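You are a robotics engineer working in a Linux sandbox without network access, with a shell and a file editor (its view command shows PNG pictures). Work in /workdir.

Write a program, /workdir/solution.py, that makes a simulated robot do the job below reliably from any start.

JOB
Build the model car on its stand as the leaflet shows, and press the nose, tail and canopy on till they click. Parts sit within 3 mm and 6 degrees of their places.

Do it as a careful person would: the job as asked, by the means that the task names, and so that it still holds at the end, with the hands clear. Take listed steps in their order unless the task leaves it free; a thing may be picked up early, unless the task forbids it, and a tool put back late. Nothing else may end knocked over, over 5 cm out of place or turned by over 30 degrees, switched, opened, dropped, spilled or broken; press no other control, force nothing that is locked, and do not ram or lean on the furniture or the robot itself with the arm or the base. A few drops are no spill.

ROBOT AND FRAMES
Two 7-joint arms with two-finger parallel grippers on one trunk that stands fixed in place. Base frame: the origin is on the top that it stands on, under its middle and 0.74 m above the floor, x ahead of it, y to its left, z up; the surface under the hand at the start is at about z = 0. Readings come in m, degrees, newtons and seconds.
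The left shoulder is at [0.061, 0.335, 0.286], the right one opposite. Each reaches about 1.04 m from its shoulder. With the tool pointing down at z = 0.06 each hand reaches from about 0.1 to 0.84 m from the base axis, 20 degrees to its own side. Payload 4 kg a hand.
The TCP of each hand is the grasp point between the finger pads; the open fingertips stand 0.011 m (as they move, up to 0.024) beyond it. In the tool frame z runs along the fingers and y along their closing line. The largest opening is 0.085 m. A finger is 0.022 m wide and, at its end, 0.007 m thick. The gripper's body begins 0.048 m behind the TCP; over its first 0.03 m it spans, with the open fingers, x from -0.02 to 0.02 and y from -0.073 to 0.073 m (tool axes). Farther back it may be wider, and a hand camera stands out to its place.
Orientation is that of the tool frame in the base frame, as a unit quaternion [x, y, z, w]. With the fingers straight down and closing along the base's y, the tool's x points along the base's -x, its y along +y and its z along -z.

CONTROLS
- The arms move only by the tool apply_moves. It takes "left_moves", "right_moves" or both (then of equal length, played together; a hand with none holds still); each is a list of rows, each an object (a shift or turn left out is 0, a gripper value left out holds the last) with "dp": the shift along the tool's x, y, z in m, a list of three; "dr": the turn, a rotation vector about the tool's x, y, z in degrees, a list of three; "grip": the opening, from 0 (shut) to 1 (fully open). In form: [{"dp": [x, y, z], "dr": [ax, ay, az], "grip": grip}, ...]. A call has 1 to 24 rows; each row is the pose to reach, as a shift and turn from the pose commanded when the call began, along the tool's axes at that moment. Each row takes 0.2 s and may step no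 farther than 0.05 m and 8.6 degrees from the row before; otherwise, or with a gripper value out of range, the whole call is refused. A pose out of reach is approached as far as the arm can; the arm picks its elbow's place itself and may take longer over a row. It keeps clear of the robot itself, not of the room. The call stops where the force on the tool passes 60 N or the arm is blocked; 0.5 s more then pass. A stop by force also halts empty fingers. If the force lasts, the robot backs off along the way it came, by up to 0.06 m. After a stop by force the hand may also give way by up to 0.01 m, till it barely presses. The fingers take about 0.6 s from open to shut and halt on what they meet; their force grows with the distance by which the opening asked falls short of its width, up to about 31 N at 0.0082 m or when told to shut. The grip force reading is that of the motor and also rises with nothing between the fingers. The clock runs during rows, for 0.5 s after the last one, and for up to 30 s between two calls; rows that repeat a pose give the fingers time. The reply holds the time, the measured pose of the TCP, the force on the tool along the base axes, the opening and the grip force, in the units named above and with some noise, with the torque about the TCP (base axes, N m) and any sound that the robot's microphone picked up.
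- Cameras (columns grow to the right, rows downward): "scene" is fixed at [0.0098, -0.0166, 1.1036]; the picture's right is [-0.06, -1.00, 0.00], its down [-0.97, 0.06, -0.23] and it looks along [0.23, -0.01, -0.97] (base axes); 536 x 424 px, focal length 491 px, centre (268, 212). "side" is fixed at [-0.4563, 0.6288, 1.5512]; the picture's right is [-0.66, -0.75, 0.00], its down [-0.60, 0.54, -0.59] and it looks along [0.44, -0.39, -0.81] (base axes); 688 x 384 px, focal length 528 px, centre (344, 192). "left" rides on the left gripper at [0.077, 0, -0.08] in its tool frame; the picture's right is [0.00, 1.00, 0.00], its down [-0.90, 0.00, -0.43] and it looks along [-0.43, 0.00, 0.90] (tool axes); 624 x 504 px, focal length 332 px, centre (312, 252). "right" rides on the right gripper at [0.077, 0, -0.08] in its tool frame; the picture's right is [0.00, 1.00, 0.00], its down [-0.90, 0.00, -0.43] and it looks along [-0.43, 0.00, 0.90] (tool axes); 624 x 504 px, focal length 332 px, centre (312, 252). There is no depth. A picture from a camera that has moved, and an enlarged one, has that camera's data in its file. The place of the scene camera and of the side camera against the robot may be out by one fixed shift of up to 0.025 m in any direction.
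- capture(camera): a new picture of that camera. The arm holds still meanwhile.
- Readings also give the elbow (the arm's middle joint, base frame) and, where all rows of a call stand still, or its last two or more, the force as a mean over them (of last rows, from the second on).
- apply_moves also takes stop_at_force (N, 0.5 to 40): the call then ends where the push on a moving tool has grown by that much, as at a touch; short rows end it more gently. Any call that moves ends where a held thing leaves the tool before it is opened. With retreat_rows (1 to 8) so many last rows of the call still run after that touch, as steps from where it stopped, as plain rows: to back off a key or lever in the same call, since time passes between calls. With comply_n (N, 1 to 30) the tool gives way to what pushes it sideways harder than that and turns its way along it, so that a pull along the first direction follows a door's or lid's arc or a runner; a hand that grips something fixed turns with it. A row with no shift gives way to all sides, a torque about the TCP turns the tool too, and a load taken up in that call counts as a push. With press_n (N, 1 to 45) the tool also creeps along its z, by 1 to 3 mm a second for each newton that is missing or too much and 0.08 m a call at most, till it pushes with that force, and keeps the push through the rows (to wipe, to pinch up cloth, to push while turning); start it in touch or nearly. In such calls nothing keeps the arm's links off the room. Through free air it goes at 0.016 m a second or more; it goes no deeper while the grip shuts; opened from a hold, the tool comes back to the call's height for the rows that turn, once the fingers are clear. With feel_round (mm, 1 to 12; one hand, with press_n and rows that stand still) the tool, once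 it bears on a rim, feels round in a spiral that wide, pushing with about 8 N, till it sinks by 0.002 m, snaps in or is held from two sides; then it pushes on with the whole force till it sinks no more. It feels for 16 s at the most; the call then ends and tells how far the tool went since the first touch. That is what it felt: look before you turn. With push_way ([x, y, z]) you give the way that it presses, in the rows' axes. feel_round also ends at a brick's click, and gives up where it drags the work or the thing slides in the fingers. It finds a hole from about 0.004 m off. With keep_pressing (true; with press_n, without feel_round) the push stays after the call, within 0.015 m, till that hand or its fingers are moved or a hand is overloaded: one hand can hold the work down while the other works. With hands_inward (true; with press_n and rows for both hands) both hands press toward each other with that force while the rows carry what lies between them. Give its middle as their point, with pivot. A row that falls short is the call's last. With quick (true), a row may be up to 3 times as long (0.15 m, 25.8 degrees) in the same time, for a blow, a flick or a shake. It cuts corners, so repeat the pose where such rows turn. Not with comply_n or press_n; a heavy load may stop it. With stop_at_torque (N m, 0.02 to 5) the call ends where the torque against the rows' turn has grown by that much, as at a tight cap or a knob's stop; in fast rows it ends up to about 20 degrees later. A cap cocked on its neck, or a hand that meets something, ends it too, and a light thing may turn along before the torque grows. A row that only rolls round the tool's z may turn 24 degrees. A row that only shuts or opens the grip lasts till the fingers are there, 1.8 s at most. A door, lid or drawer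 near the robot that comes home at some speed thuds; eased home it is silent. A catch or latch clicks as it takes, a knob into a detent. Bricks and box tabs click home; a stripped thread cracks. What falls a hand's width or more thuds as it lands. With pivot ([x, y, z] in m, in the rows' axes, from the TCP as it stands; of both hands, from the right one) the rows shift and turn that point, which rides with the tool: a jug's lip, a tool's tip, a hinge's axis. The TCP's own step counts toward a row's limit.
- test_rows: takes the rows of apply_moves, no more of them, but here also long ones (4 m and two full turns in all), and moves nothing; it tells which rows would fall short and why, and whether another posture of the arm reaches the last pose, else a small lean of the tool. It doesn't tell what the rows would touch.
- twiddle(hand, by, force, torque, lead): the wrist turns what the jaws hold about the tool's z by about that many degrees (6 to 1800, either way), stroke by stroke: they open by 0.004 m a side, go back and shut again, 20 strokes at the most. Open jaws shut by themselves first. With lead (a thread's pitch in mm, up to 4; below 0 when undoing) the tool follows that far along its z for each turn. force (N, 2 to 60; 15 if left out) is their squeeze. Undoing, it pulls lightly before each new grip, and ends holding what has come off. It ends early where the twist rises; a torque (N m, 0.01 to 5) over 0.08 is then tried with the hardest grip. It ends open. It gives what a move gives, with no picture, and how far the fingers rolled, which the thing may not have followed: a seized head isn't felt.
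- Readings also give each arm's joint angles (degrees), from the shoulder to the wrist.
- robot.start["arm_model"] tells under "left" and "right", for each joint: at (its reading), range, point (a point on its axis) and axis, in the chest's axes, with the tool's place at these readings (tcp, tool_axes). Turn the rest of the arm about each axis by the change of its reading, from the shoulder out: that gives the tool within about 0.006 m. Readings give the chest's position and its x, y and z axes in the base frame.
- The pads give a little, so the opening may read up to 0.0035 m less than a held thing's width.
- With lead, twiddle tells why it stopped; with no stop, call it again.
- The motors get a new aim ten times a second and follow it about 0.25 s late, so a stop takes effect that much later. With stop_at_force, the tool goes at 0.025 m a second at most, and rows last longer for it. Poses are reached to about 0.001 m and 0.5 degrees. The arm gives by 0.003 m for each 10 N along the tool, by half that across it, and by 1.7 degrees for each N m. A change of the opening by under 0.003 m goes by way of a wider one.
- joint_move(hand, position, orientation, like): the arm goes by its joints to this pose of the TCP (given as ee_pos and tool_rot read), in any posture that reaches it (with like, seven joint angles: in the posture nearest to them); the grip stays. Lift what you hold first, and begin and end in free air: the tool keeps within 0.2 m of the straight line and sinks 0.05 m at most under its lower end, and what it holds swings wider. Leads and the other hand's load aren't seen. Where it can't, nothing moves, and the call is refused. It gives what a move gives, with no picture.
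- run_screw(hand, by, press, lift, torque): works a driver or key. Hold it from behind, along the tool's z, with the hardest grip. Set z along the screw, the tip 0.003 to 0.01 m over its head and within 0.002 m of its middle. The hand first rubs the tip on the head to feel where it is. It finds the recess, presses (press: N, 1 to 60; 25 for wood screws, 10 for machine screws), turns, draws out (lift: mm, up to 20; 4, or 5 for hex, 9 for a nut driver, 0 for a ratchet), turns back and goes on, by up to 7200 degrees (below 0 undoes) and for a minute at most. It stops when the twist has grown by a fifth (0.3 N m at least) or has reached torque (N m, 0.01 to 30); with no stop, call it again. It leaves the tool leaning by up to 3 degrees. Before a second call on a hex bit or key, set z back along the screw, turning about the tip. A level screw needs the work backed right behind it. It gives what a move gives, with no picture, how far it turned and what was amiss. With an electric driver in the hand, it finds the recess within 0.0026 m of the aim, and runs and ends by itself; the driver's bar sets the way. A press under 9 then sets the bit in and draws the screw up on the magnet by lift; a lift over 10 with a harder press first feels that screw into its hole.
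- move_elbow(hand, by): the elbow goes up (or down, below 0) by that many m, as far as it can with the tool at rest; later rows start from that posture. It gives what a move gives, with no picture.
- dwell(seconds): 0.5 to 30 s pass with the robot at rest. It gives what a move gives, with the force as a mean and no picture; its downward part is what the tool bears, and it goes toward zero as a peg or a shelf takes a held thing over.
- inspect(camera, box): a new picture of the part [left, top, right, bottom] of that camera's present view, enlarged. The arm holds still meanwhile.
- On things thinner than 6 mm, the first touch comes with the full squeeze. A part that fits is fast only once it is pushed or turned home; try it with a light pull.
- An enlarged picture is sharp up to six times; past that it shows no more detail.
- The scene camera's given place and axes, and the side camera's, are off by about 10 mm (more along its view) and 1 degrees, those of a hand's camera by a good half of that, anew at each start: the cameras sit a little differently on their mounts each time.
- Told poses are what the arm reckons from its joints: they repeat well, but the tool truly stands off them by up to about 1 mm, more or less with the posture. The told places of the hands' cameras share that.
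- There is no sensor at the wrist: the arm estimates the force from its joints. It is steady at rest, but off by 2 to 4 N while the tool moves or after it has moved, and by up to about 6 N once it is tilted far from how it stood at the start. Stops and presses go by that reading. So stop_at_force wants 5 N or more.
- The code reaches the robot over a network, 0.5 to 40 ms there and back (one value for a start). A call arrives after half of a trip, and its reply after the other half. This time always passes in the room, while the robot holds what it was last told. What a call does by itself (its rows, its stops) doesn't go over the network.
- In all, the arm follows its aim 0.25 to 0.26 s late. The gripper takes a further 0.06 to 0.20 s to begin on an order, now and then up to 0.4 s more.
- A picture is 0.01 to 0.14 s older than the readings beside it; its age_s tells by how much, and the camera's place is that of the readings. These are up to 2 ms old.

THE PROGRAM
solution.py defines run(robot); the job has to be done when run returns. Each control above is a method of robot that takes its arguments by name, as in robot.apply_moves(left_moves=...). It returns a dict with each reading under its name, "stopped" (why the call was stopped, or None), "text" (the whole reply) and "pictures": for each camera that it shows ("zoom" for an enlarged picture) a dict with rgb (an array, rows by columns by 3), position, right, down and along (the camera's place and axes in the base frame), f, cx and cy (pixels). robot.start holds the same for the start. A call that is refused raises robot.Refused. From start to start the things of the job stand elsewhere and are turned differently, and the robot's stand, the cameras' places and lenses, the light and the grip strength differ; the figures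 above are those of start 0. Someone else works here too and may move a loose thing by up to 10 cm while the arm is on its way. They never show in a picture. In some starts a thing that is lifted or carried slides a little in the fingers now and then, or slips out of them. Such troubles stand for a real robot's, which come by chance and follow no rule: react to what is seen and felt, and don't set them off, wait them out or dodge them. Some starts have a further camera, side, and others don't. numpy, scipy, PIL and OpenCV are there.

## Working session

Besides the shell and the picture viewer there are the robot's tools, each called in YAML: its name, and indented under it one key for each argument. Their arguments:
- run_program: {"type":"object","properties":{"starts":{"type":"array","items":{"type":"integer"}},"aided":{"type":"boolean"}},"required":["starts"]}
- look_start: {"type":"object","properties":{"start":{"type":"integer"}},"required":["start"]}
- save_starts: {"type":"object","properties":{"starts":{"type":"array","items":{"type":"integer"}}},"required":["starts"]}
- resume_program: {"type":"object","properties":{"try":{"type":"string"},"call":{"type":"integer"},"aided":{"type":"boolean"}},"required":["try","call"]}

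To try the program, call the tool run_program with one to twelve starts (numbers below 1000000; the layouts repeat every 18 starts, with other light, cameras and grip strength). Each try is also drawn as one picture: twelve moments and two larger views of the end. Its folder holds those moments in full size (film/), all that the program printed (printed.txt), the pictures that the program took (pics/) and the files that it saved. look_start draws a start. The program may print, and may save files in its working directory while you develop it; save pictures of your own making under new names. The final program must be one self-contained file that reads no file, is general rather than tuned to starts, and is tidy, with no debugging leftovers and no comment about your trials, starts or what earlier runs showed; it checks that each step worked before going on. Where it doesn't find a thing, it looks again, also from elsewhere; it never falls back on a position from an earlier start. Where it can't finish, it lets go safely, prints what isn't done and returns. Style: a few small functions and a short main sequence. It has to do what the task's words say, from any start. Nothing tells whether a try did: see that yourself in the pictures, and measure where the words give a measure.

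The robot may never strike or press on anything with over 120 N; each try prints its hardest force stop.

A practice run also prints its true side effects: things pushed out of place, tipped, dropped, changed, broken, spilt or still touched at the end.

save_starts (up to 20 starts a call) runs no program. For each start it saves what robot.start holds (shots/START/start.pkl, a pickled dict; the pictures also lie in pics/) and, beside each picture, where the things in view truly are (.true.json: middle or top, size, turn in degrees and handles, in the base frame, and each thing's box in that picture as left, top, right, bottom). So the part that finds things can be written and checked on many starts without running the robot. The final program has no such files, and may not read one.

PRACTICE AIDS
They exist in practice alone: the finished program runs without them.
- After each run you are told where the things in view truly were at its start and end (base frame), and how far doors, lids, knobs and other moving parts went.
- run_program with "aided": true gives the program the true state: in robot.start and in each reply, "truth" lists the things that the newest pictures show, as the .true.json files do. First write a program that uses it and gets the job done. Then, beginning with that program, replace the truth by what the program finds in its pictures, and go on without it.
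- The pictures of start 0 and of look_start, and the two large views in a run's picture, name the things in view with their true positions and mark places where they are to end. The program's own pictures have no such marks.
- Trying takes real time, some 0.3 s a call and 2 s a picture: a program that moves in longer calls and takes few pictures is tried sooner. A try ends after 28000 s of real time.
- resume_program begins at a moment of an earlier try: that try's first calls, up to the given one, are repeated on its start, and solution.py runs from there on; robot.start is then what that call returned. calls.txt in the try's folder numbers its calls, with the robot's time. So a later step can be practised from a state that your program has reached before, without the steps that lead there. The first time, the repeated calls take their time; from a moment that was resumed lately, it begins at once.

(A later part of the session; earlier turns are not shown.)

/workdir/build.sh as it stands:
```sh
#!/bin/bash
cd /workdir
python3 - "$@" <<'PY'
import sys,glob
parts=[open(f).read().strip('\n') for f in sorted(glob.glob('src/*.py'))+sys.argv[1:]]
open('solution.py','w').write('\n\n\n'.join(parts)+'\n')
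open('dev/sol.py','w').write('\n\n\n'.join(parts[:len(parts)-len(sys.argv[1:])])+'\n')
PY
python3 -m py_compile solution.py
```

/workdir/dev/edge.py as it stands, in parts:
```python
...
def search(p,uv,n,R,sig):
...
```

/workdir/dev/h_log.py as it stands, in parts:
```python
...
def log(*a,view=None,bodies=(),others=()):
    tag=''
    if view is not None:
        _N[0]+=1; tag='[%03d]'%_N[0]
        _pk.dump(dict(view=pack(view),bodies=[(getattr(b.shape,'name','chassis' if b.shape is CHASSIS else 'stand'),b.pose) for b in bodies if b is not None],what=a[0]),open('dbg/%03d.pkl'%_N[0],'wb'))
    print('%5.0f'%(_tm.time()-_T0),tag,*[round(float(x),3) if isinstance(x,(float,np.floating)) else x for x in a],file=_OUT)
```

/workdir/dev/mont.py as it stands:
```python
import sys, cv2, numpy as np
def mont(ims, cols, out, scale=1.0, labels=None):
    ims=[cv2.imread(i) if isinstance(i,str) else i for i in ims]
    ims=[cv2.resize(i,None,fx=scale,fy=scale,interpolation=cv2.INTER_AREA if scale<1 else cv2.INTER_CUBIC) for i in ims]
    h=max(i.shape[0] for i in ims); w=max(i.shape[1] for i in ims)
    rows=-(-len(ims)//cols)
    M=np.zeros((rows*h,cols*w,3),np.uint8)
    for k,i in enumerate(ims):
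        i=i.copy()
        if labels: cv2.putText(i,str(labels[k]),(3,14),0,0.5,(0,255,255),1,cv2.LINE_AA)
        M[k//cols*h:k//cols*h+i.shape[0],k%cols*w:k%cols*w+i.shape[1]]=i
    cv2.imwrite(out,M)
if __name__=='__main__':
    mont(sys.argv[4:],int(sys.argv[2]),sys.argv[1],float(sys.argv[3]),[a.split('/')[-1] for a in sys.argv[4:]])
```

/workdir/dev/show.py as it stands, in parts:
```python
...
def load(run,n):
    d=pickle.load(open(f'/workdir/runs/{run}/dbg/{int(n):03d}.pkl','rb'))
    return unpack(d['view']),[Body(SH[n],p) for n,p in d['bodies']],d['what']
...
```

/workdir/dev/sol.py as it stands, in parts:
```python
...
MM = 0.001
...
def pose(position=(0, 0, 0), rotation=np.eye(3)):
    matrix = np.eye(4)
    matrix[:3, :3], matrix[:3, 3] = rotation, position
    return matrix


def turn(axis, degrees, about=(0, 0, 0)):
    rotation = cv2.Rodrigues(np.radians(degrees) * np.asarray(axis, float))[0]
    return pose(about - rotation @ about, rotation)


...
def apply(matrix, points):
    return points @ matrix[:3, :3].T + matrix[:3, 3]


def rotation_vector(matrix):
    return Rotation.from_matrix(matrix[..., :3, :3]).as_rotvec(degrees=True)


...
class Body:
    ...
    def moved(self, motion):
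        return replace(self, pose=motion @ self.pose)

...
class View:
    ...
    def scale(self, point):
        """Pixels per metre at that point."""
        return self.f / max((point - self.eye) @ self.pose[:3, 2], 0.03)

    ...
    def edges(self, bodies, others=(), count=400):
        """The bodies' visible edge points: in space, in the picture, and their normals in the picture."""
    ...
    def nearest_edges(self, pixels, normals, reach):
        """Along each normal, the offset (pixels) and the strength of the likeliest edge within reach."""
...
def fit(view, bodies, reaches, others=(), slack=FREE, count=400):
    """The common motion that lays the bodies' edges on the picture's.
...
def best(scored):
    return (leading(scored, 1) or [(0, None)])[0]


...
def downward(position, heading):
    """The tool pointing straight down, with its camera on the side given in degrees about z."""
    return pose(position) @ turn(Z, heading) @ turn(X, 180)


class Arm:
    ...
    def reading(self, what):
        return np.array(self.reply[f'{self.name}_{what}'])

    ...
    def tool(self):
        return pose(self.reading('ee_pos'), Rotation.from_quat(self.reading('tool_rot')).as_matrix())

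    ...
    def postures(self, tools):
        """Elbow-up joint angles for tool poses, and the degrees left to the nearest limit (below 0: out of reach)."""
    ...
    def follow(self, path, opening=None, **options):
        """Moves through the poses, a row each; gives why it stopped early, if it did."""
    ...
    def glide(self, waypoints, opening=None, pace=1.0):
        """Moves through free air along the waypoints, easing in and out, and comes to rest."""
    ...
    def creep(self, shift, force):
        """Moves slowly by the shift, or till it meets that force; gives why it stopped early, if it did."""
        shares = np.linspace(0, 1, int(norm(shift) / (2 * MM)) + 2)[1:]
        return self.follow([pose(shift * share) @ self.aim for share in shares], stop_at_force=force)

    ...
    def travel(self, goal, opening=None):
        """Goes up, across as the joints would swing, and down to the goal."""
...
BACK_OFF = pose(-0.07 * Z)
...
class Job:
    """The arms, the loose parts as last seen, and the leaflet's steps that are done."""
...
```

```bash
cd /workdir && cat src/7_job.py dev/h_log.py dev/h_try.py dev/show.py dev/t_plan.py dev/fake.py dev/data.py
```

```text
# ---------------------------------------------------------------- the job

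SPREAD = 12 * MM
RELEASE = 4 * MM
BACK_OFF = pose(-0.07 * Z)
ROBOT_FEET = np.array([(x + 0.052 * np.cos(a), y + 0.052 * np.sin(a), z)
                       for x, y in ((0.01, 0), (0.061, 0.335), (0.061, -0.335))
                       for a in np.arange(0, 6.28, 0.15) for z in np.arange(0, 0.34, 0.01)])


def clearance(car, tool, opening, obstacles):
    """How far the hand keeps from the obstacles' points, the ground, and what stands behind and beside the board."""
    bodies = hand_at(tool, opening), Body(WRIST_AND_CAMERA, tool)
    corners = np.vstack([body.corners for body in bodies])
    ahead, aside, up = (corners - car[:3, 3]).T
    room = np.minimum(np.where(up < 0.28, 0.2 + up / 2, 0.43) - ahead, 0.68 - abs(aside))
    near = obstacles[((obstacles > corners.min(0) - 0.01) & (obstacles < corners.max(0) + 0.01)).all(1)]
    return min(ground_gap(car, corners), room.min(), *(body.distance(near).min(initial=0.01) for body in bodies))


class Job:
    """The arms, the loose parts as last seen, and the leaflet's steps that are done."""

    def __init__(self, robot):
        self.robot, self.arms = robot, [Arm(robot, 'left'), Arm(robot, 'right')]
        self.loose, self.done = [], []

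    def other(self, arm):
        return self.arms[arm is self.arms[0]]

    def make_room(self, arm):
        park(self.other(arm), arm.car)

    def built(self, car):
        return [Body(STAND, car), Body(CHASSIS, car)] + [Body(step.part, car @ step.place) for step in self.done]

    def obstacles(self, car, apart_from=None):
        bodies = [body for body in self.built(car)[1:] + self.loose if body is not apart_from]
        rims = [apply(car, shape.ridges[0, ::3]) for shape in (BOARD, STAND)]
        return np.vstack([ROBOT_FEET, *rims, *(body.cloud for body in bodies)])

    def missing(self):
        """The parts that are still needed and have not been seen."""
        parts = [step.part for step in LEAFLET if step not in self.done]
        for body in self.loose:
            parts.remove(body.shape)
        return parts

    def get_ready(self):
        car = find_stand(View(self.robot.start['pictures']['scene']))[1]
        for arm in self.arms[::-1]:
            park(self.other(arm), car)
            calibrate(arm, car)
            car = arm.car
            for aside in (0.13, 0.4):
                self.survey(arm, aside)

    def survey(self, arm, aside, ahead=0.02, width=0.19):
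        """Looks down on a stretch of the table, and notes the missing parts that lie there."""
        self.make_room(arm)
        arm.travel(downward(arm.car[:3, 3] + (ahead, aside * arm.side, 0.36), 0) @ turn(Y, 12), FULLY_OPEN)
        view = arm.look()
        log('survey', view=view)
        for colour in PALETTE:
            tried = []
            while parts := list(dict.fromkeys(part for part in self.missing() if part.colour == colour)):
                spots = [(spot, size) for spot, size in patches(view, colour, self.loose + self.built(arm.car))
                         if abs(spot[1] - view.eye[1]) < width and 0.04 < spot[0] < arm.car[0, 3] + 0.22
                         and all(norm(spot - other) > 0.008 for other in tried)]
                if not spots:
                    break
                spot, size = spots[0]
                tried.append(spot)
                close = arm.look(spot[None], 0.075)
                score, body = identify(close, arm.car, parts, spot, 0.008 + 0.15 * size, self.loose)
                log('found', body.shape.name, score, body.centre, body.pose[2, :3], view=close, bodies=[body])
                if score > 0.45:
                    self.loose.append(body)

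    def find(self, part):
        """The loose parts of this kind; looks all round if none is known."""
        for ahead, aside, arm in product((0.05, -0.03), (0.25, 0.05, 0.45), self.arms):
            if any(body.shape is part for body in self.loose):
                break
            self.survey(arm, aside, ahead, 0.3)
        found = [body for body in self.loose if body.shape is part]
        if not found:
            raise Setback(f'no {part.name} is to be seen')
        return found

    def ways_to_hold(self, arm, body, grasps, spread=SPREAD):
        """Those grasps with which the arm can come to the body where it lies, each with a cost."""
        grasps = [grasp for grasp in grasps if (body.pose @ grasp.tool)[2, 2] < -0.5]
        if not grasps:
            return {}
        tools, obstacles, ways = body.pose @ [grasp.tool for grasp in grasps], self.obstacles(arm.car, body), {}
        spare = np.min([arm.postures(poses)[1] for poses in (tools, tools @ BACK_OFF, pose(0.14 * Z) @ tools)], axis=0)
        for grasp, tool, degrees in zip(grasps, tools, spare):
            if degrees > 2:
                gap = min(clearance(arm.car, tool @ pose(-back * Z), grasp.width + extra, obstacles)
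                          for back, extra in ((0, 0), (0, spread), (0.03, spread)))
                if gap > 1.2 * MM:
                    ways[grasp] = 3 * MM / gap + 6 * (1 + tool[2, 2]) + 20 / degrees
        return ways

    def ways_to_mount(self, arm, step):
        """The grasps with which the arm can bring a part to its place: (cost, grasp, place, height of letting go)."""
        places = [step.place] + [step.place @ turn(Z, 180)] * step.part.reversible
        obstacles, ways = self.obstacles(arm.car), []
        pairs = [(grasp, place) for grasp, place in product(step.part.grasps, places) if grasp.tool[2, 2] < -0.6]
        tools = np.array([arm.car @ place @ grasp.tool for grasp, place in pairs])
        spare = np.minimum(arm.postures(tools)[1], arm.postures(pose(0.1 * Z) @ tools)[1])
        for (grasp, place), tool, degrees in zip(pairs, tools, spare):
            for height in np.arange(0, step.guided + 0.1, 0.5) * MM if degrees > 4 else ():
                if min(clearance(arm.car, pose(height * Z) @ tool, grasp.width + extra, obstacles)
                       for extra in (0, RELEASE)) > 0.6 * MM:
                    ways.append((grasp.cost + 0.5 * height / MM + 40 / degrees, grasp, place, height))
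                    break
        return ways

    def pick(self, arm, body, grasp):
        """Looks at the part once more from just above it, and lifts it."""
        self.make_room(arm)
        arm.travel(body.pose @ grasp.tool @ BACK_OFF, FULLY_OPEN)
        self.loose.remove(body)
        view = arm.look(body.corners, 0.015)
        score, seen = identify(view, arm.car, [body.shape], apply(body.pose, body.shape.coloured.centre), 0.008, self.loose)
        if body.shape.reversible and seen.pose[:3, 1] @ body.pose[:3, 1] < 0:
            seen = seen.reversed(Z)
        log('before pick', score, (seen.centre - body.centre) / MM, rotation_vector(inv(body.pose) @ seen.pose), view=view, bodies=[seen])
        if score < 0.4:
            raise Setback(f'the {body.shape.name} is no longer there')
        if norm(seen.corners - body.corners, axis=1).max() > 0.008:
            self.loose.append(seen)
            raise Setback(f'the {body.shape.name} lies otherwise')
        tool = seen.pose @ grasp.tool
        arm.glide([tool @ pose(-0.012 * Z)], grasp.width + SPREAD, pace=0.3)
        arm.steady(tool @ pose(-0.012 * Z))
        stopped = arm.creep(0.012 * tool[:3, 2], 12)
        log('  at grasp', stopped, (inv(arm.tool) @ tool)[:3, 3] / MM)
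        arm.grip(0)
        arm.held = Body(body.shape, inv(arm.tool) @ seen.pose)
        log('  gripped', arm.opening, arm.reading('finger_force'), arm.reading('force'))
        arm.glide([pose(0.05 * Z) @ arm.aim], pace=0.4)
        if abs(arm.opening - grasp.width) > 4 * MM:
            raise Setback(f'the {body.shape.name} was not caught')

    def see_held(self, arm):
        """Finds how the part sits in the fingers."""
        body = arm.held.moved(arm.tool)
        view = arm.look(body.corners, 0.008)
        guesses = [body.moved(turn(arm.tool[:3, 1], angle, arm.tool[:3, 3])) for angle in (0, -6, 6)]
        score, seen = match(view, guesses, 0.005, reaches=(2, 1.3, 0.8, 0.5, 0.4))
        log('held', score, (seen.centre - body.centre) @ arm.tool[:3, :3] / MM, rotation_vector(seen.pose @ inv(body.pose)) @ arm.tool[:3, :3], view=view, bodies=[seen])
        if score < 0.4:
            raise Setback(f'the {body.shape.name} is not in the fingers as it should be')
        arm.held = seen.moved(inv(arm.tool))

    def see_car(self, arm, others=()):
        """The car's pose as the arm sees it from where it is now."""
        bodies = self.built(arm.car)
        view = arm.look(bodies[0].corners)
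        motion = fit(view, bodies, (2, 1.3, 0.8, 0.5), others, slack=(0.002, 0.002, 0.002, 1e-4, 1e-4, 0.01), count=600)
        log('car', support(view, bodies[1].moved(motion), [*others, *bodies[2:]]), (apply(motion, bodies[1].centre) - bodies[1].centre) / MM, rotation_vector(motion), view=view, bodies=[b.moved(motion) for b in bodies] + list(others))
        return motion @ arm.car

    def mount(self, arm, step, grasp, place, height):
        """Brings the held part over its place, lines it up by sight, lowers it and lets go."""
        arm.travel(pose(0.04 * Z) @ arm.car @ place @ inv(arm.held.pose))
        self.see_held(arm)
        above = (step.guided + 5) * MM
        arm.glide([pose(above * Z) @ arm.car @ place @ inv(arm.held.pose)], pace=0.2)
        self.see_held(arm)
        goal = self.see_car(arm, [arm.held.moved(arm.tool)]) @ place @ inv(arm.held.pose)
        arm.steady(pose(above * Z) @ goal)
        stopped = arm.creep((height + 0.3 * MM - above) * Z, 8)
        log('  lowered', stopped, height, (arm.tool - goal)[:3, 3] / MM, arm.reading('force'), arm.reply['text'][-80:])
        arm.grip(grasp.width + RELEASE)
        log('  let go', arm.opening, arm.reply['text'][-80:])
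        arm.held = None
        arm.glide([arm.aim @ BACK_OFF], pace=0.3)

    def see_mounted(self, arm, step):
        """The part near its place on the car: its support, and its pose in the frame of that place."""
        arm.grip(FULLY_OPEN)
        car = self.see_car(arm, [Body(step.part, arm.car @ step.place)])
        body = Body(step.part, car @ step.place)
        view = arm.look(body.corners, 0.015)
        score, seen = best(refine(view, body.moved(pose(z * MM * Z)), self.built(car), (2, 1.3, 0.8, 0.5))
                           for z in range(0, step.guided + 3, 2))
        off = inv(body.pose) @ seen.pose
        log('mounted', step.part.name, score, off[:3, 3] / MM, rotation_vector(off), view=view, bodies=[seen] + self.built(car))
        return score, off

    def press(self, arm, step):
        spot = apply(arm.car @ step.place, np.multiply(step.press_at, MM)) + fingertip(0) * Z
        arm.travel(downward(spot + 0.02 * Z, 0), 0)
        for force in (8, 15, 25, 40):
            stopped = arm.follow([arm.aim] * 10, press_n=force)
            arm.aim = arm.tool
            log('  press', force, stopped, (arm.tool[:3, 3] - spot) / MM, arm.reply['text'])
            if 'click' in arm.reply['text']:
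                break
        arm.glide([downward(spot + 0.07 * Z, 0)], pace=0.3)

    def attempt(self, step):
        plans = []
        for body, arm in product(self.find(step.part), self.arms):
            mounts = self.ways_to_mount(arm, step)
            holds = self.ways_to_hold(arm, body, {way[1] for way in mounts})
            plans += [(-cost - holds[way[0]], (arm, body, way)) for cost, *way in mounts if way[0] in holds]
        if not plans:
            raise Setback(f'the {step.part.name} cannot be reached')
        cost, (arm, body, (grasp, place, height)) = best(plans)
        log('PLAN', step.part.name, arm.name, cost, grasp.cost, grasp.width, height, len(plans), arm.reply['time_s'])
        self.pick(arm, body, grasp)
        self.mount(arm, step, grasp, place, height)
        self.see_mounted(arm, step)
        if step.press_at:
            self.press(arm, step)
            self.see_mounted(arm, step)
        self.done.append(step)
import pickle as _pk, time as _tm, os as _os
np.set_printoptions(precision=3, suppress=True, linewidth=170)
_N=[0]; _T0=_tm.time(); _OUT=open('log.txt','w',buffering=1); _os.makedirs('dbg',exist_ok=True)
def pack(view):
    return dict(told=view.told,pose=view.pose,f=view.f,middle=view.middle,png=cv2.imencode('.png',view.rgb)[1],hands=[(b.pose,getattr(b.shape,'opening',85)) for b in view.blockers])
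def log(*a,view=None,bodies=(),others=()):
    tag=''
    if view is not None:
        _N[0]+=1; tag='[%03d]'%_N[0]
        _pk.dump(dict(view=pack(view),bodies=[(getattr(b.shape,'name','chassis' if b.shape is CHASSIS else 'stand'),b.pose) for b in bodies if b is not None],what=a[0]),open('dbg/%03d.pkl'%_N[0],'wb'))
    print('%5.0f'%(_tm.time()-_T0),tag,*[round(float(x),3) if isinstance(x,(float,np.floating)) else x for x in a],file=_OUT)
def run(robot):
    job=Job(robot); job.get_ready()
    for step in LEAFLET:
        try: job.attempt(step)
        except Setback as e:
            log('SETBACK',e)
            if any(a.held for a in job.arms): return
    for arm in job.arms: park(arm,arm.car)
    robot.capture(camera='scene')
import sys,pickle,glob,os
sys.path.insert(0,'/workdir/dev')
from sol import *
import sol
from mont import mont
np.set_printoptions(precision=3, suppress=True, linewidth=170)
THICK=int(os.environ.get("TH",1))
SH={p.name:p for p in (WHEELS,BATTERY,FLOOR,SEAT,DASHBOARD,PANEL,NOSE,TAIL,CANOPY,WING)}; SH['chassis']=CHASSIS; SH['stand']=STAND
sol.log=lambda *a,**k:None
def unpack(d):
    T=d['told']
    pic=dict(right=T[:3,0],down=T[:3,1],along=T[:3,2],position=T[:3,3],rgb=cv2.imdecode(d['png'],1),f=d['f'],cx=d['middle'][0]+.5,cy=d['middle'][1]+.5)
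    return View(pic,inv(T)@d['pose'],[hand_at(p,o*MM) for p,o in d['hands']])
def draw(view,bodies,gamma=0.7,count=1500):
    im=np.uint8(255*(view.rgb[...,::-1]/255.)**gamma).copy()
    for k,b in enumerate(bodies):
        _,px,_=view.edges([b],[o for o in bodies if o is not b],count)
        for p in np.rint(px).astype(int): im[p[1]:p[1]+THICK,p[0]:p[0]+THICK]=[(0,255,0),(255,255,0),(255,0,255)][min(k,1)]
    return im
def load(run,n):
    d=pickle.load(open(f'/workdir/runs/{run}/dbg/{int(n):03d}.pkl','rb'))
    return unpack(d['view']),[Body(SH[n],p) for n,p in d['bodies']],d['what']
if __name__=='__main__':
    run,cols,scale=sys.argv[1],int(sys.argv[2]),float(sys.argv[3])
    ims,labels=[],[]
    for n in sys.argv[4:]:
        r=run
        if ':' in n: r,n=n.split(':')
        raw=n.endswith('r'); n=n.rstrip('r')
        v,b,w=load(r,n); ims.append(draw(v,[] if raw else b)); labels.append(f'{n} {w}')
    mont(ims,cols,'/workdir/v/a.png',scale,labels)
from fake import *
from data import *
import time
def make(s):
    job=Job(Fake(s)); d=data(s)
    for a in job.arms: a.car=d['views'][0]['car']
    for r in pickle.load(open('close.pkl','rb')):
        if r[0]==s and KIND[r[1]['name']] in job.missing(): job.loose.append(Body(KIND[r[1]['name']],r[3]))
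    return job
if __name__=='__main__':
  for s in map(int,sys.argv[1:]):
    job=make(s); t=time.time(); out=[]
    for step in LEAFLET:
        plans=[]; M={arm:job.ways_to_mount(arm,step) for arm in job.arms}
        for body, arm in product(job.find(step.part), job.arms):
            mounts=M[arm]; holds = job.ways_to_hold(arm, body, {way[1] for way in mounts})
            plans += [(-cost - holds[way[0]], (arm, body, way)) for cost, *way in mounts if way[0] in holds]
        if plans:
            cost,(arm,body,(g,p,h))=best(plans); out.append(f'{step.part.name[:5]}:{arm.name[0]} {-cost:.0f} g{g.cost:.1f} h{h/MM:.1f}')
        else: out.append(f'{step.part.name}:NONE({[len(m) for m in M.values()]})'); body=job.find(step.part)[0]
        job.loose.remove(body); job.done.append(step)
    print(s,'%.0fs'%(time.time()-t),' | '.join(out))
from show import *
class Fake:
    class Refused(Exception): pass
    def __init__(s,n): s.start=pickle.load(open(f'/workdir/shots/{n}/start.pkl','rb'))
from show import *
STARTS=[0,1,2,3,4,5,8,10,11,12,13,17]
KIND={'wheel set':WHEELS,'model seat':SEAT,'side panel':PANEL,'battery block':BATTERY,'cabin floor':FLOOR,'dashboard':DASHBOARD,'rear wing':WING,'car nose':NOSE,'car tail':TAIL,'canopy':CANOPY}
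def data(s): return pickle.load(open(f'/workdir/runs/007_start{s}/survey.pkl','rb'))
```

```bash
cd /workdir && grep -v "miss" runs/008_start4/log.txt | cut -c1-220 | tail -50; cat runs/008_start4/printed.txt | tail; tail -8 runs/008_start4/calls.txt | cut -c1-300
```

```text
   89 [029] found wheel set 0.727 [ 0.204 -0.098  0.03 ] [-0. -0.  1.]
   91 [030] found cabin floor 0.24 [0.106 0.048 0.008] [-0. -0.  1.]
   93 [031] survey
   94 [032] found wheel set 0.759 [0.418 0.253 0.017] [-0.  0.  1.]
   96 [033] found cabin floor 0.722 [0.259 0.214 0.019] [-0.207  0.074  0.975]
   98 [034] found dashboard 0.783 [0.34  0.199 0.022] [0. 0. 1.]
  107  PLAN wheel set left -4.836 0.0 0.012 0.006 66 94.9
  112 [035] before pick 0.699 [ 0.997 -0.9    0.055] [  0.589 -10.016  -0.086]
  114    at grasp None [-0.152  0.191  0.325]
  116    gripped 0.012 28.2 [-0.5 -2.2  1.7]
  120 [036] held 0.81 [ 0.448 -1.629  0.105] [-0.001  0.218 -0.029]
  122 [037] held 0.822 [-0.166 -0.369 -0.355] [-0.     0.092 -0.029]
  123 [038] car 0.329 [-0.148 -0.669 -0.685] [0.   0.   0.12]
  125    lowered None 0.006 [-0.057 -0.534  7.312] [ 0.7 -3.1  3.3]  0.0001, 0.2859]
chest axes: [[1.0, 0.0, 0.0], [0.0, 1.0, 0.0], [0.0, 0.0, 1.0]]
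  126    let go 0.016  0.0001, 0.2859]
chest axes: [[1.0, 0.0, 0.0], [0.0, 1.0, 0.0], [0.0, 0.0, 1.0]]
  128 [039] car 0.336 [-0.239  1.139 -0.338] [0.    0.    0.063]
  129 [040] mounted wheel set 0.837 [-0.032  0.135  0.482] [ 0.159 -0.     0.01 ]
  135  PLAN wheel set left -4.882 0.0 0.012 0.006 40 137.4
  142 [041] before pick 0.791 [0.408 0.626 0.   ] [-0.    -0.     0.039]
  145    at grasp None [-0.372 -0.128  0.303]
  146    gripped 0.012 28.2 [ 0.7 -0.9  2.5]
  151 [042] held 0.896 [ 0.705 -0.052 -0.142] [ 0.001 -0.317 -0.281]
  153 [043] held 0.879 [ 0.185 -0.017 -0.068] [ 0.012  0.065 -0.019]
  154 [044] car 0.46 [-0.167  0.766 -0.462] [-0.     0.     0.034]
  156    lowered None 0.006 [0.181 0.43  5.576] [1.2 0.5 3.4]  0.0001, 0.2859]
chest axes: [[1.0, 0.0, 0.0], [0.0, 1.0, 0.0], [0.0, 0.0, 1.0]]
  157    let go 0.016  0.0001, 0.2859]
chest axes: [[1.0, 0.0, 0.0], [0.0, 1.0, 0.0], [0.0, 0.0, 1.0]]
  160 [045] car 0.749 [-0.212 -0.122  0.166] [-0.    0.    0.11]
  161 [046] mounted wheel set 0.808 [ 0.086 -0.45  -0.514] [-0.511  0.     0.04 ]
  169  PLAN battery block left -3.38 0.0 0.036 0.002 8 178.4
  174 [047] before pick 0.881 [ 2.037 -0.836  0.   ] [ 0.     0.    -0.019]
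  182    at grasp None [-0.236 -0.228 -0.584]
  184    gripped 0.036 27.8 [-0.1 -2.2  3. ]
  189 [048] held 0.872 [ 0.485 -0.131 -0.161] [-0.327 -0.202  0.184]
  191 [049] held 0.91 [ 0.309 -0.046  0.06 ] [-0.325  0.14  -0.242]
  192 [050] car 0.353 [-0.359  0.241 -1.106] [-0.     0.     0.044]
  195    lowered None 0.002 [ 0.24  -1.421  4.212] [ 0.1 -4.6  3.9]  0.0001, 0.2859]
chest axes: [[1.0, 0.0, 0.0], [0.0, 1.0, 0.0], [0.0, 0.0, 1.0]]
  196    let go 0.04  0.0001, 0.2859]
chest axes: [[1.0, 0.0, 0.0], [0.0, 1.0, 0.0], [0.0, 0.0, 1.0]]
  198 [051] car 0.526 [-0.774 -0.604 -0.908] [0.    0.    0.262]
  199 [052] mounted battery block 0.807 [1.092 0.012 2.024] [-0.975 -0.725  0.318]
  199  PLAN cabin floor right -5.577 1.5 0.054 0.0 12 60.7
  205 [053] before pick 0.72 [ 2.536 -1.158 -1.577] [-0.422  0.292  0.011]
  209    at grasp None [ 0.171 -0.431 -0.641]
  210    gripped 0.054 27.5 [ 0.5 -0.3  0.2]
  213  SETBACK stopped in row 7 (right hand): the held thing left the tool; the commanded pose is now the measured one
132 230.2 s apply_moves
133 231.2 s apply_moves
134 232.1 s apply_moves
135 233.0 s apply_moves
136 234.7 s apply_moves
137 236.4 s apply_moves
138 238.3 s apply_moves
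139 240.1 s apply_moves
```

View /workdir/start0/pics/000_scene.png

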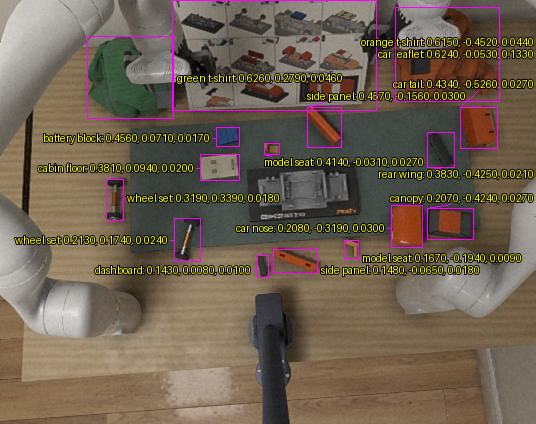

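```bash
cd /workdir && cat > dev/h_exp.py <<'EOF'
def run(robot):
    job=Job(robot); L,R=job.arms
    L.travel(downward((0.35,0.45,0.25),0))
    R.travel(downward((0.31,-0.08,0.22),0))
    def rep(tag,a=R):
        log(tag,(a.tool-a.aim)[:3,3]/MM,rotation_vector(a.tool@inv(a.aim)),a.reading('force'),a.reply['time_s'])
    rep('arrive')
    for k in range(3): R.follow([R.aim]*2); rep('same')
    for k in range(5): R.follow([pose(-5*MM*Z)@R.aim]*2); rep('down5')
    for k in range(3): R.creep(-8*MM*Z,8); rep('creep8')
    for k in range(3): R.follow([pose(5*MM*Z)@R.aim]*2); rep('up5')
    for ax,n in ((X,'x'),(Y,'y')):
        for k in range(6): R.follow([pose(.5*MM*ax)@R.aim]*2); rep('+'+n)
        for k in range(6): R.follow([pose(-.5*MM*ax)@R.aim]*2); rep('-'+n)
    # decaying wiggle
    for k in range(4):
        a=pose(-5*MM*Z)@R.aim
        R.follow([pose(r*MM*np.array([np.cos(2.1*i),np.sin(2.1*i),0]))@a for i,r in enumerate([2,1.7,1.4,1.1,.9,.7,.5,.3,0,0])]); rep('wiggle')
    # hands close together
    for tilt in (45,67):
        c=np.array([0.36,0.0,0.24])
        tl=pose(c+0.017*Y)@turn(X,-tilt)@downward((0,0,0),-90)
        tr=pose(c-0.017*Y)@turn(X,tilt)@downward((0,0,0),90)
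        log('post',L.postures([tl]),R.postures([tr]))
        try:
            R.travel(tr@BACK_OFF,0.03); L.travel(tl@BACK_OFF,0.03); L.glide([tl]); rep('L',L)
            for b in (0.04,0.02,0.01,0.005):
                R.glide([tr@pose(-b*Z)],pace=.3); rep('R%g'%b); log(L.reading('joint angles'),R.reading('joint angles'))
            robot.capture(camera='scene')
            R.glide([tr@BACK_OFF]); L.glide([tl@BACK_OFF])
        except Setback as e: log('SETBACK',e,R.reply['text'][:300],L.reply['text'][:300])
EOF
./build.sh dev/h_log.py dev/h_exp.py
```

```text
(no output)
```

run_program:
  starts: [1]
  aided: true

```text
start 1: the program ran to its end; ended at 95 s after 66 calls; force stops 0; side effects: none; picture: runs/009_start1/film.png
truly, at the start (base frame, m): wheel set middle [0.425, 0.311, 0.029], turned -90.0 degrees; model seat middle [0.414, 0.232, 0.027], turned -123.0 degrees; side panel middle [0.362, -0.195, 0.03], turned 0.0 degrees; wheel set middle [0.288, 0.47, 0.018], turned 62.0 degrees; model seat middle [0.377, 0.387, 0.015], turned 167.0 degrees; side panel middle [0.436, -0.025, 0.03], turned 163.0 degrees; battery block middle [0.451, 0.373, 0.012], turned 57.0 degrees; cabin floor middle [0.431, 0.122, 0.02], turned -170.0 degrees; dashboard middle [0.327, 0.202, 0.022], turned 14.0 degrees; rear wing middle [0.41, -0.348, 0.021], turned -170.0 degrees; car nose middle [0.176, -0.135, 0.026], turned 19.0 degrees; car tail middle [0.182, -0.281, 0.029], turned 178.0 degrees; canopy middle [0.214, -0.419, 0.025], turned 84.0 degrees; chassis stand middle [0.305, -0.045, 0.04], turned -90.0 degrees; coupe board middle [0.345, -0.045, 0.008], turned -90.0 degrees; car leaflet middle [0.634, -0.008, 0.133], turned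 -90.0 degrees
truly, at the end (base frame, m): wheel set middle [0.425, 0.311, 0.029], turned -90.0 degrees; model seat middle [0.414, 0.232, 0.027], turned -123.0 degrees; side panel middle [0.362, -0.195, 0.03], turned 0.0 degrees; wheel set middle [0.288, 0.47, 0.018], turned 62.0 degrees; model seat middle [0.377, 0.387, 0.015], turned 167.0 degrees; side panel middle [0.436, -0.025, 0.03], turned 163.0 degrees; battery block middle [0.451, 0.373, 0.012], turned 57.0 degrees; cabin floor middle [0.431, 0.122, 0.02], turned -170.0 degrees; dashboard middle [0.327, 0.202, 0.022], turned 14.0 degrees; rear wing middle [0.41, -0.348, 0.021], turned -170.0 degrees; car nose middle [0.176, -0.135, 0.026], turned 19.0 degrees; car tail middle [0.182, -0.281, 0.029], turned 178.0 degrees; canopy middle [0.214, -0.419, 0.025], turned 84.0 degrees; chassis stand middle [0.305, -0.045, 0.04], turned -90.0 degrees; coupe board middle [0.345, -0.045, 0.008], turned -90.0 degrees; car leaflet middle [0.634, -0.008, 0.133], turned -90.0 degrees
```

```bash
cd /workdir && cut -c1-250 runs/009_start1/log.txt
```

```text
    4  arrive [ 0.3  0.3 -0.2] [0.115 0.115 0.   ] [2.1 0.4 0.4] 12.9
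    5  same [ 0.2  0.3 -0.1] [0.115 0.115 0.   ] [1.9 0.8 0.3] 13.8
    5  same [ 0.2  0.3 -0.2] [0.115 0.115 0.   ] [1.6 0.9 0.6] 14.7
    5  same [ 0.2  0.3 -0.2] [0.115 0.115 0.   ] [1.7 1.3 0.5] 15.6
    6  down5 [-0.5  0.6  0.3] [0.    0.115 0.   ] [ 0.6 -0.1  0.3] 16.5
    6  down5 [ 0.2 -0.4 -0.2] [0.    0.229 0.   ] [ 1.   1.8 -0.7] 17.4
    6  down5 [-0.1  0.1  0. ] [0.    0.229 0.   ] [ 0.8  1.7 -0.8] 18.4
    7  down5 [0.1 0.1 0.1] [0.    0.115 0.   ] [ 1.2 -0.4 -0.5] 19.3
    7  down5 [-0.5 -0.2  0.2] [0.    0.229 0.   ] [1.1 0.3 0.5] 20.2
    7  creep8 [-0.2  0.3  0. ] [0.    0.229 0.   ] [ 0.8 -0.2  0.7] 21.7
    8  creep8 [-0.3  0.1  0.3] [0.    0.229 0.   ] [-0.1 -1.   0.9] 23.2
    9  creep8 [-0.4  0.1  0.2] [0.    0.229 0.   ] [-0.8 -0.2  1.1] 24.7
    9  up5 [-0.3  0.2  0.2] [0.115 0.115 0.   ] [ 0.8 -0.1 -0.1] 25.6
   10  up5 [-0.4  0.4  0.5] [0.115 0.115 0.   ] [ 1.1 -0.3 -0.2] 26.5
   10  up5 [-0.3  0.4  0.2] [0.115 0.115 0.   ] [ 0.6 -0.1 -0.8] 27.4
   10  +x [0.3 0.1 0. ] [0.115 0.229 0.   ] [ 1.8  0.2 -0.6] 28.4
   11  +x [-0.2  0.1  0.1] [0.115 0.115 0.   ] [ 1.9  0.  -0.3] 29.3
   11  +x [-0.  -0.3  0. ] [0.115 0.115 0.   ] [ 1.5 -1.  -0.7] 30.2
   11  +x [-0.6 -0.2  0.1] [0.115 0.115 0.   ] [ 1.3 -0.8 -0.8] 31.1
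   12  +x [-0.2  0.4  0.1] [0.    0.229 0.   ] [ 1.6 -1.1 -0.4] 32.0
   12  +x [0.5 0.1 0.1] [0.115 0.115 0.   ] [ 1.5 -0.8 -0.4] 32.9
   12  -x [-0.3  0.3  0.1] [0.115 0.115 0.   ] [ 1.1 -1.  -0.2] 33.8
   13  -x [0.2 0.2 0.1] [0.115 0.115 0.   ] [ 0.6 -1.  -0.5] 34.7
   13  -x [-0.4  0.8  0. ] [0.115 0.115 0.   ] [ 1.5  0.1 -1.3] 35.6
   14  -x [0.2 0.7 0. ] [0.115 0.115 0.   ] [ 1.6  0.  -1.5] 36.6
   14  -x [-0.3  0.   0.1] [0.115 0.115 0.   ] [ 1.  -0.6 -0.9] 37.5
   14  -x [0.2 0.  0. ] [0.115 0.115 0.   ] [ 0.7 -0.6 -0.8] 38.4
   14  +y [ 0.1  0.6 -0.1] [0.    0.115 0.   ] [ 0.  -1.1 -0.3] 39.3
   15  +y [0.1 0.1 0. ] [0.115 0.115 0.   ] [ 0.2 -1.3 -0.3] 40.2
   15  +y [-0.2  0.1 -0.1] [0.    0.229 0.   ] [ 0.8 -0.8 -1.4] 41.1
   16  +y [ 0.2  0.3 -0.2] [0.    0.115 0.   ] [ 1.2 -1.3 -1.5] 42.0
   16  +y [ 0.2 -0.3 -0.2] [0.115 0.115 0.   ] [ 1.1 -1.2 -1.1] 42.9
   16  +y [-0.1 -0.2 -0.2] [0.    0.229 0.   ] [ 2.3 -0.1 -1. ] 43.9
   16  -y [-0.1  0.3 -0.1] [0.115 0.115 0.   ] [ 1.7  0.4 -1.3] 44.8
   17  -y [-0.3 -0.2 -0.1] [0.115 0.115 0.   ] [ 2.   0.5 -1.1] 45.7
   17  -y [-0.4  0.5 -0.1] [0.115 0.115 0.   ] [ 2.   0.5 -1.2] 46.6
   18  -y [-0.5  0.2 -0.2] [0.115 0.115 0.   ] [ 2.4 -0.7 -0.8] 47.5
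   18  -y [-0.5  0.8 -0.2] [0.115 0.115 0.   ] [ 2.3 -0.6 -0.6] 48.4
   19  -y [-0.  -0.3 -0.2] [0.115 0.115 0.   ] [ 1.4 -0.2 -0.8] 49.3
   19  wiggle [-0.1 -0.2  0.1] [0.115 0.115 0.   ] [ 1.1 -0.5 -0.3] 51.8
   20  wiggle [-0.6  0.5 -0.3] [0.115 0.115 0.   ] [ 1.6 -1.   0.2] 54.3
   21  wiggle [-0.1  0.5  0.2] [0.    0.115 0.   ] [-0.8  0.2  1.3] 56.8
   22  wiggle [-0.2  0.6  0.7] [0.115 0.115 0.   ] [-0.5  0.7 -0.9] 59.4
   22  post (array([[ 17.227,  14.423,   0.   , 123.845, -65.041,  48.159, 121.416]]), array([21.155])) (array([[ 17.227,  14.409,   0.   , 123.842, -65.03 ,  48.17 , 121.396]]), array([21.158]))
   26  L [-0.2  0.3 -0.3] [ 0.284 -0.     0.   ] [ 0.1 -1.2  2.6] 69.1
   26  R0.04 [0.    0.484 0.016] [0.227 0.299 0.124] [ 1.4 -2.1 -0.2] 71.0
   26  [ -1.7  16.1 -23.2 123.1 -59.6  41.9 116.2] [-18.9  13.9 -36.7 121.2 -51.8  46.6 110.4]
   27  R0.02 [-0.2    0.342  0.558] [0.227 0.299 0.124] [ 1.  -2.6 -1.4] 72.7
   27  [ -1.7  16.1 -23.2 123.1 -59.6  41.9 116.2] [-16.4  16.3 -37.6 122.  -53.2  42.1 111.1]
   28  R0.01 [ 0.2   -0.229  0.129] [0.227 0.299 0.124] [ 1.1 -1.5 -1.8] 74.2
   28  [ -1.7  16.1 -23.2 123.1 -59.6  41.9 116.2] [-15.2  17.7 -38.1 122.4 -54.   39.8 111.7]
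   28  R0.005 [ 0.6   -1.564  1.664] [0.227 0.299 0.124] [ 1.1 -6.3  3.5] 75.8
   28  [ -1.7  16.1 -23.2 123.1 -59.6  41.9 116.2] [-14.8  18.2 -38.2 122.4 -54.2  39.1 111.9]
   30  post (array([[  5.164,  27.925,   0.   , 132.799, -86.83 ,  66.663, 159.017]]), array([12.201])) (array([[  5.158,  27.9  ,   0.   , 132.804, -86.818,  66.67 , 158.997]]), array([12.196]))
   33  L [-0.1 -0.2 -0.5] [ 0.317  0.248 -0.067] [ 0.6 -3.2  2.4] 84.8
   33  R0.04 [0.2   0.02  0.371] [-0.069 -0.     0.   ] [ 1.4 -3.9 -3.4] 86.7
   33  [-13.1  30.5 -24.3 132.  -84.8  54.1 157.5] [-31.4  31.5 -39.6 131.1 -73.7  50.  150.2]
   34  R0.02 [-0.6    0.11   0.385] [-0.069 -0.     0.   ] [ 0.7 -1.3 -2.7] 88.4
   34  [-13.1  30.5 -24.3 132.  -84.8  54.1 157.5] [-28.3  33.3 -40.6 131.6 -78.1  46.7 153.3]
   35  R0.01 [ 0.8   -2.095  1.193] [ 0.043  0.067 -0.247] [ 0.8 -8.6 -0.5] 89.9
   35  [-13.1  30.5 -24.3 132.  -84.8  54.1 157.5] [-27.1  34.2 -40.8 131.6 -80.   45.5 154.6]
   35  R0.005 [ 1.7   -4.397  1.346] [-0.025 -0.001 -0.292] [  1.8 -13.9   2.1] 91.4
   35  [-13.1  30.5 -24.3 132.  -84.8  54.1 157.5] [-26.6  34.6 -40.9 131.7 -80.9  45.  155.4]
```

```bash
cd /workdir && ls runs/008_start4 | head -20; grep -A6 "\[050\]" runs/008_start4/log.txt | cut -c1-150; python3 dev/show.py 008_start4 2 1 50 52 52r 53
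```

```text
calls.txt
dbg
film
film.png
log.txt
pics
printed.txt
solution.py
  192 [050] car 0.353 [-0.359  0.241 -1.106] [-0.     0.     0.044]
  192    miss [-0.715  0.362  1.209] [0.154 0.082 0.14 ] [-0.7 -2.4  2.3]
  192    miss [ 0.377 -0.361  0.016] [0.154 0.082 0.14 ] [-0.6 -2.4  1.7]
  193    miss [-0.619  0.343 -0.091] [0.154 0.082 0.14 ] [-0.8 -1.4  1.4]
  195    lowered None 0.002 [ 0.24  -1.421  4.212] [ 0.1 -4.6  3.9]  0.0001, 0.2859]
chest axes: [[1.0, 0.0, 0.0], [0.0, 1.0, 0.0], [0.0, 0.0, 1.0]]
  196    let go 0.04  0.0001, 0.2859]
```

View /workdir/v/a.png

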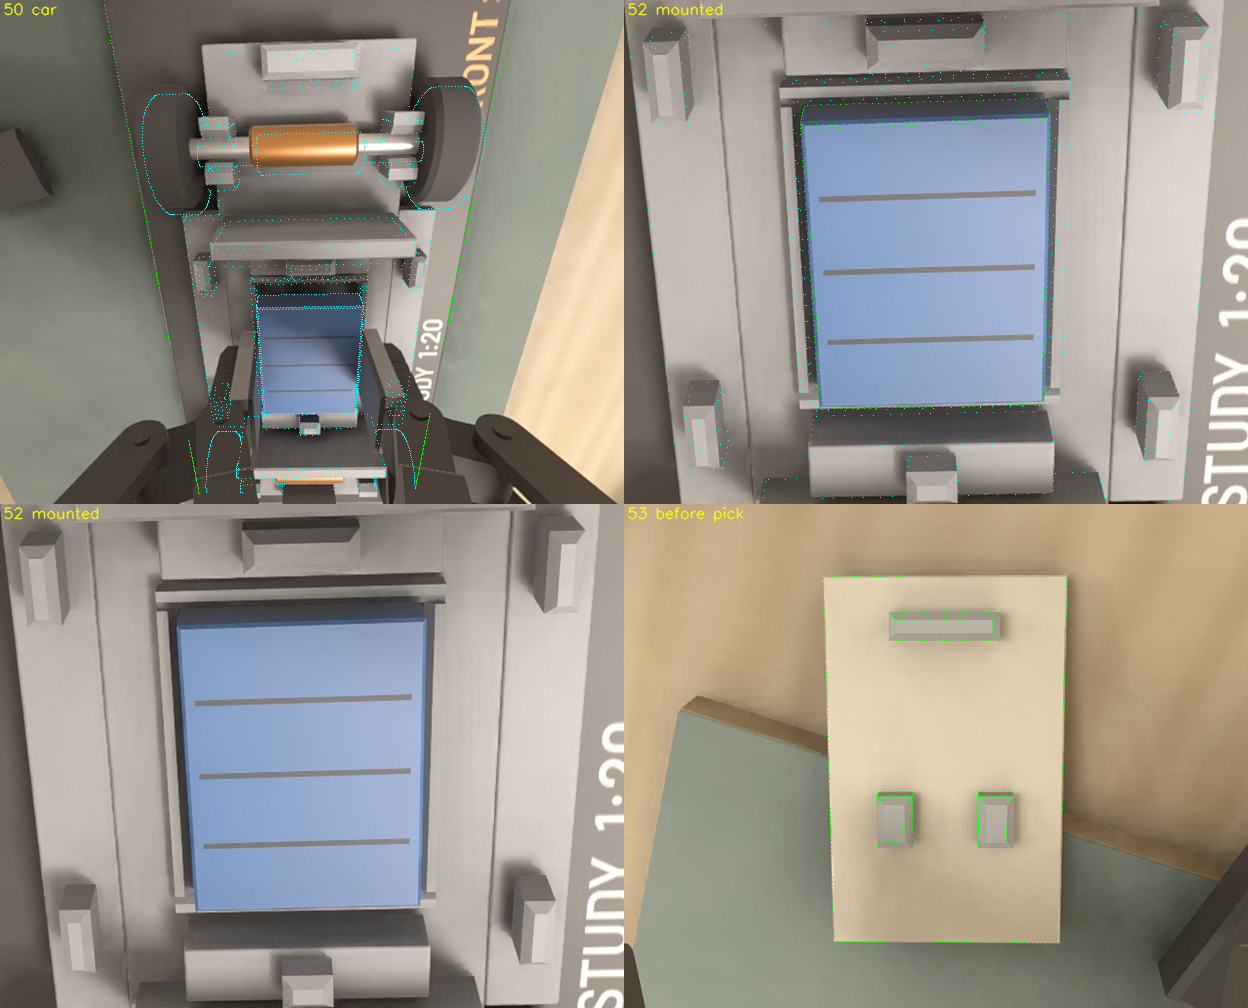

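```bash
cd /workdir && grep calibrated runs/008_start*/log.txt | cut -c1-200; cat > dev/t_car.py <<'EOF'
from show import *
import re
for run in sys.argv[1:]:
    for line in open(f'/workdir/runs/{run}/log.txt'):
        if 'PLAN' in line: print(line.strip()[:50])
        m=re.search(r'\[(\d+)\] car .*\[',line)
        if m:
            v,b,_=load(run,m.group(1))
            held=b[-1:]; b=b[:-1]; v.blockers=v.blockers
            res=[]
            for dx,dy in product((-2,0,2),repeat=2):
                s=pose((dx*MM,dy*MM,0))
                mo=fit(v,[x.moved(s) for x in b],(3,2,1.3,.8,.5,.4),held,count=600)@s
                bb=[x.moved(mo) for x in b]
                _,px,n=v.edges(bb,held,600); tol=max(.2*MM*v.scale(b[1].centre),.8); o,st=v.nearest_edges(px,n,2.5*tol)
                res.append((np.mean((abs(o)<tol)*np.clip(st-1.2,0,1)),mo))
            sc,mo=best(res); c=b[1].centre
            print(' ',m.group(1),round(sc,2),round(res[4][0],2),(apply(mo,c)-c)/MM,rotation_vector(mo),'cam dir',v.pose[:3,2].round(2))
EOF
OMP_NUM_THREADS=1 python3 dev/t_car.py 008_start4 008_start1
```

```text
runs/008_start1/log.txt:   22  calibrated right [ 2.144 -0.189 -6.62 ] [ 0.021  0.24  -0.398] [ 0.003 -0.003  0.427] 0.095
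runs/008_start1/log.txt:   99  calibrated left [-0.406  0.881 -7.396] [-0.107 -0.486 -0.681] [0.002 0.005 0.365] 0.118
runs/008_start4/log.txt:   23  calibrated right [ 3.035 -5.059 -1.066] [ 0.223 -0.219 -0.117] [ 0.007 -0.002  0.061] 0.122
runs/008_start4/log.txt:   79  calibrated left [ -8.623  -2.889 -18.513] [-0.344 -0.07   1.275] [ 0.009  0.008 -1.235] 0.591
107  PLAN wheel set left -4.836 0.0 0.012 0.006 66
  038 0.65 0.6 [-1.397 -1.075  0.998] [ 0.275 -0.059  0.018] cam dir [ 0.43  0.   -0.9 ]
  039 0.69 0.69 [-1.142 -0.074  0.124] [0.313 0.596 0.064] cam dir [ 0.44  0.   -0.9 ]
135  PLAN wheel set left -4.882 0.0 0.012 0.006 40
  044 0.71 0.56 [0.383 0.932 0.853] [-0.177  0.489  0.015] cam dir [-0.43  0.01 -0.9 ]
  045 0.69 0.66 [-0.035 -0.022 -0.14 ] [ 0.054 -0.031 -0.006] cam dir [-0.43  0.01 -0.9 ]
169  PLAN battery block left -3.38 0.0 0.036 0.002
  050 0.45 0.28 [ 1.783 -2.444  0.09 ] [-0.639  1.277  0.353] cam dir [ 0.02  0.44 -0.9 ]
  051 0.59 0.59 [ 0.08  -1.129  0.507] [ 0.416  0.206 -0.121] cam dir [ 0.03  0.43 -0.9 ]
199  PLAN cabin floor right -5.577 1.5 0.054 0.0 1
128  PLAN wheel set left -4.895 0.0 0.012 0.006 40
  036 0.69 0.69 [-0.005  0.024 -0.017] [-0.018 -0.002 -0.005] cam dir [-0.43  0.01 -0.9 ]
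  037 0.81 0.81 [-0.035  0.022  0.136] [-0.304 -0.124  0.031] cam dir [-0.43  0.01 -0.9 ]
160  PLAN wheel set left -8.148 1.5 0.012 0.007 18
  042 0.68 0.68 [0.052 0.101 0.079] [-0.107  0.246  0.058] cam dir [-0.65  0.   -0.76]
  043 0.65 0.64 [-0.261  0.012 -0.078] [-0.017 -0.573  0.091] cam dir [-0.65  0.01 -0.76]
195  PLAN battery block left -3.635 0.0 0.036 0.00
  048 0.57 0.57 [-0.074 -0.012  0.133] [ 0.146 -0.185  0.006] cam dir [-0.    0.43 -0.9 ]
  049 0.73 0.73 [ 0.031  0.    -0.012] [-0.012  0.089 -0.002] cam dir [ 0.    0.43 -0.9 ]
223  PLAN cabin floor left -3.455 0.0 0.054 0.0 8 
  054 0.66 0.66 [-0.011 -0.023  0.095] [ 0.111 -0.16  -0.038] cam dir [ 0.01  0.43 -0.9 ]
  055 0.73 0.73 [ 0.032 -0.004 -0.025] [-0.032  0.089 -0.001] cam dir [ 0.01  0.43 -0.9 ]
248  PLAN seat left -3.094 0.0 0.007 0.0 53 263.8
  060 0.67 0.66 [-0.022 -0.075 -0.065] [0.16  0.198 0.012] cam dir [-0.42 -0.3  -0.86]
  061 0.68 0.65 [ 0.056 -0.015 -0.019] [ 0.05   0.28  -0.006] cam dir [-0.42 -0.3  -0.86]
271  PLAN seat left -3.423 0.0 0.007 0.0 12 299.4
  066 0.65 0.65 [ 0.004 -0.13  -0.135] [ 0.213 -0.022 -0.007] cam dir [-0.43 -0.3  -0.85]
  067 0.7 0.7 [-0.05  -0.122 -0.142] [ 0.209 -0.296  0.015] cam dir [-0.43 -0.3  -0.85]
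306  PLAN dashboard right -3.143 0.0 0.048 0.0 14 
  077 0.63 0.62 [ 0.003 -0.019  0.068] [ 0.091 -0.084 -0.022] cam dir [-0.02  0.42 -0.91]
  078 0.69 0.69 [-0.028  0.019 -0.063] [-0.111 -0.081  0.002] cam dir [-0.03  0.43 -0.9 ]
334  PLAN side panel left -4.066 0.0 0.016 0.005 4
  083 0.54 0.54 [-0.273 -0.031  0.036] [-0.008 -0.548  0.105] cam dir [ 0.01  0.44 -0.9 ]
  084 0.63 0.63 [ 0.139 -0.139  0.715] [ 0.021 -0.765 -0.19 ] cam dir [ 0.01  0.44 -0.9 ]
360  PLAN side panel left -4.779 0.0 0.016 0.005 2
  089 0.51 0.51 [-0.082 -0.039  0.048] [-0.073 -0.577 -0.068] cam dir [-0.01  0.43 -0.9 ]
  090 0.6 0.59 [-0.221 -0.045  0.418] [0.069 0.645 0.264] cam dir [-0.01  0.44 -0.9 ]
388  PLAN nose left -8.711 0.0 0.058 0.014 4 464.2
  095 0.45 0.44 [-0.643 -1.81   0.944] [-0.142 -0.33   0.005] cam dir [ 0.43 -0.03 -0.9 ]
  096 0.57 0.56 [ 0.809  0.329 -1.142] [ 0.112 -0.748  0.004] cam dir [ 0.43 -0.03 -0.9 ]
  098 0.6 0.6 [ 0.012 -0.139  0.089] [-0.335  0.104  0.051] cam dir [-0.44  0.01 -0.9 ]
427  PLAN tail left -12.954 3.0 0.058 0.009 4 521.
  103 0.57 0.57 [-0.069 -1.557 -0.612] [0.443 0.592 0.062] cam dir [ 0.03  0.04 -1.  ]
  104 0.34 0.25 [ 1.702  0.747 -0.345] [ 0.204 -1.08   0.994] cam dir [-0.02  0.11 -0.99]
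  106 0.55 0.31 [-2.929  0.837  1.929] [0.607 0.623 0.999] cam dir [-0.45  0.01 -0.89]
475  PLAN rear wing right -2.22 0.0 0.024 0.0 68 4
  111 0.41 0.25 [-3.134  1.767  1.478] [ 1.023 -0.07   0.02 ] cam dir [-0.43 -0.01 -0.9 ]
  112 0.48 0.26 [-3.226  1.436  0.984] [0.478 0.077 0.88 ] cam dir [-0.43 -0.01 -0.9 ]
```

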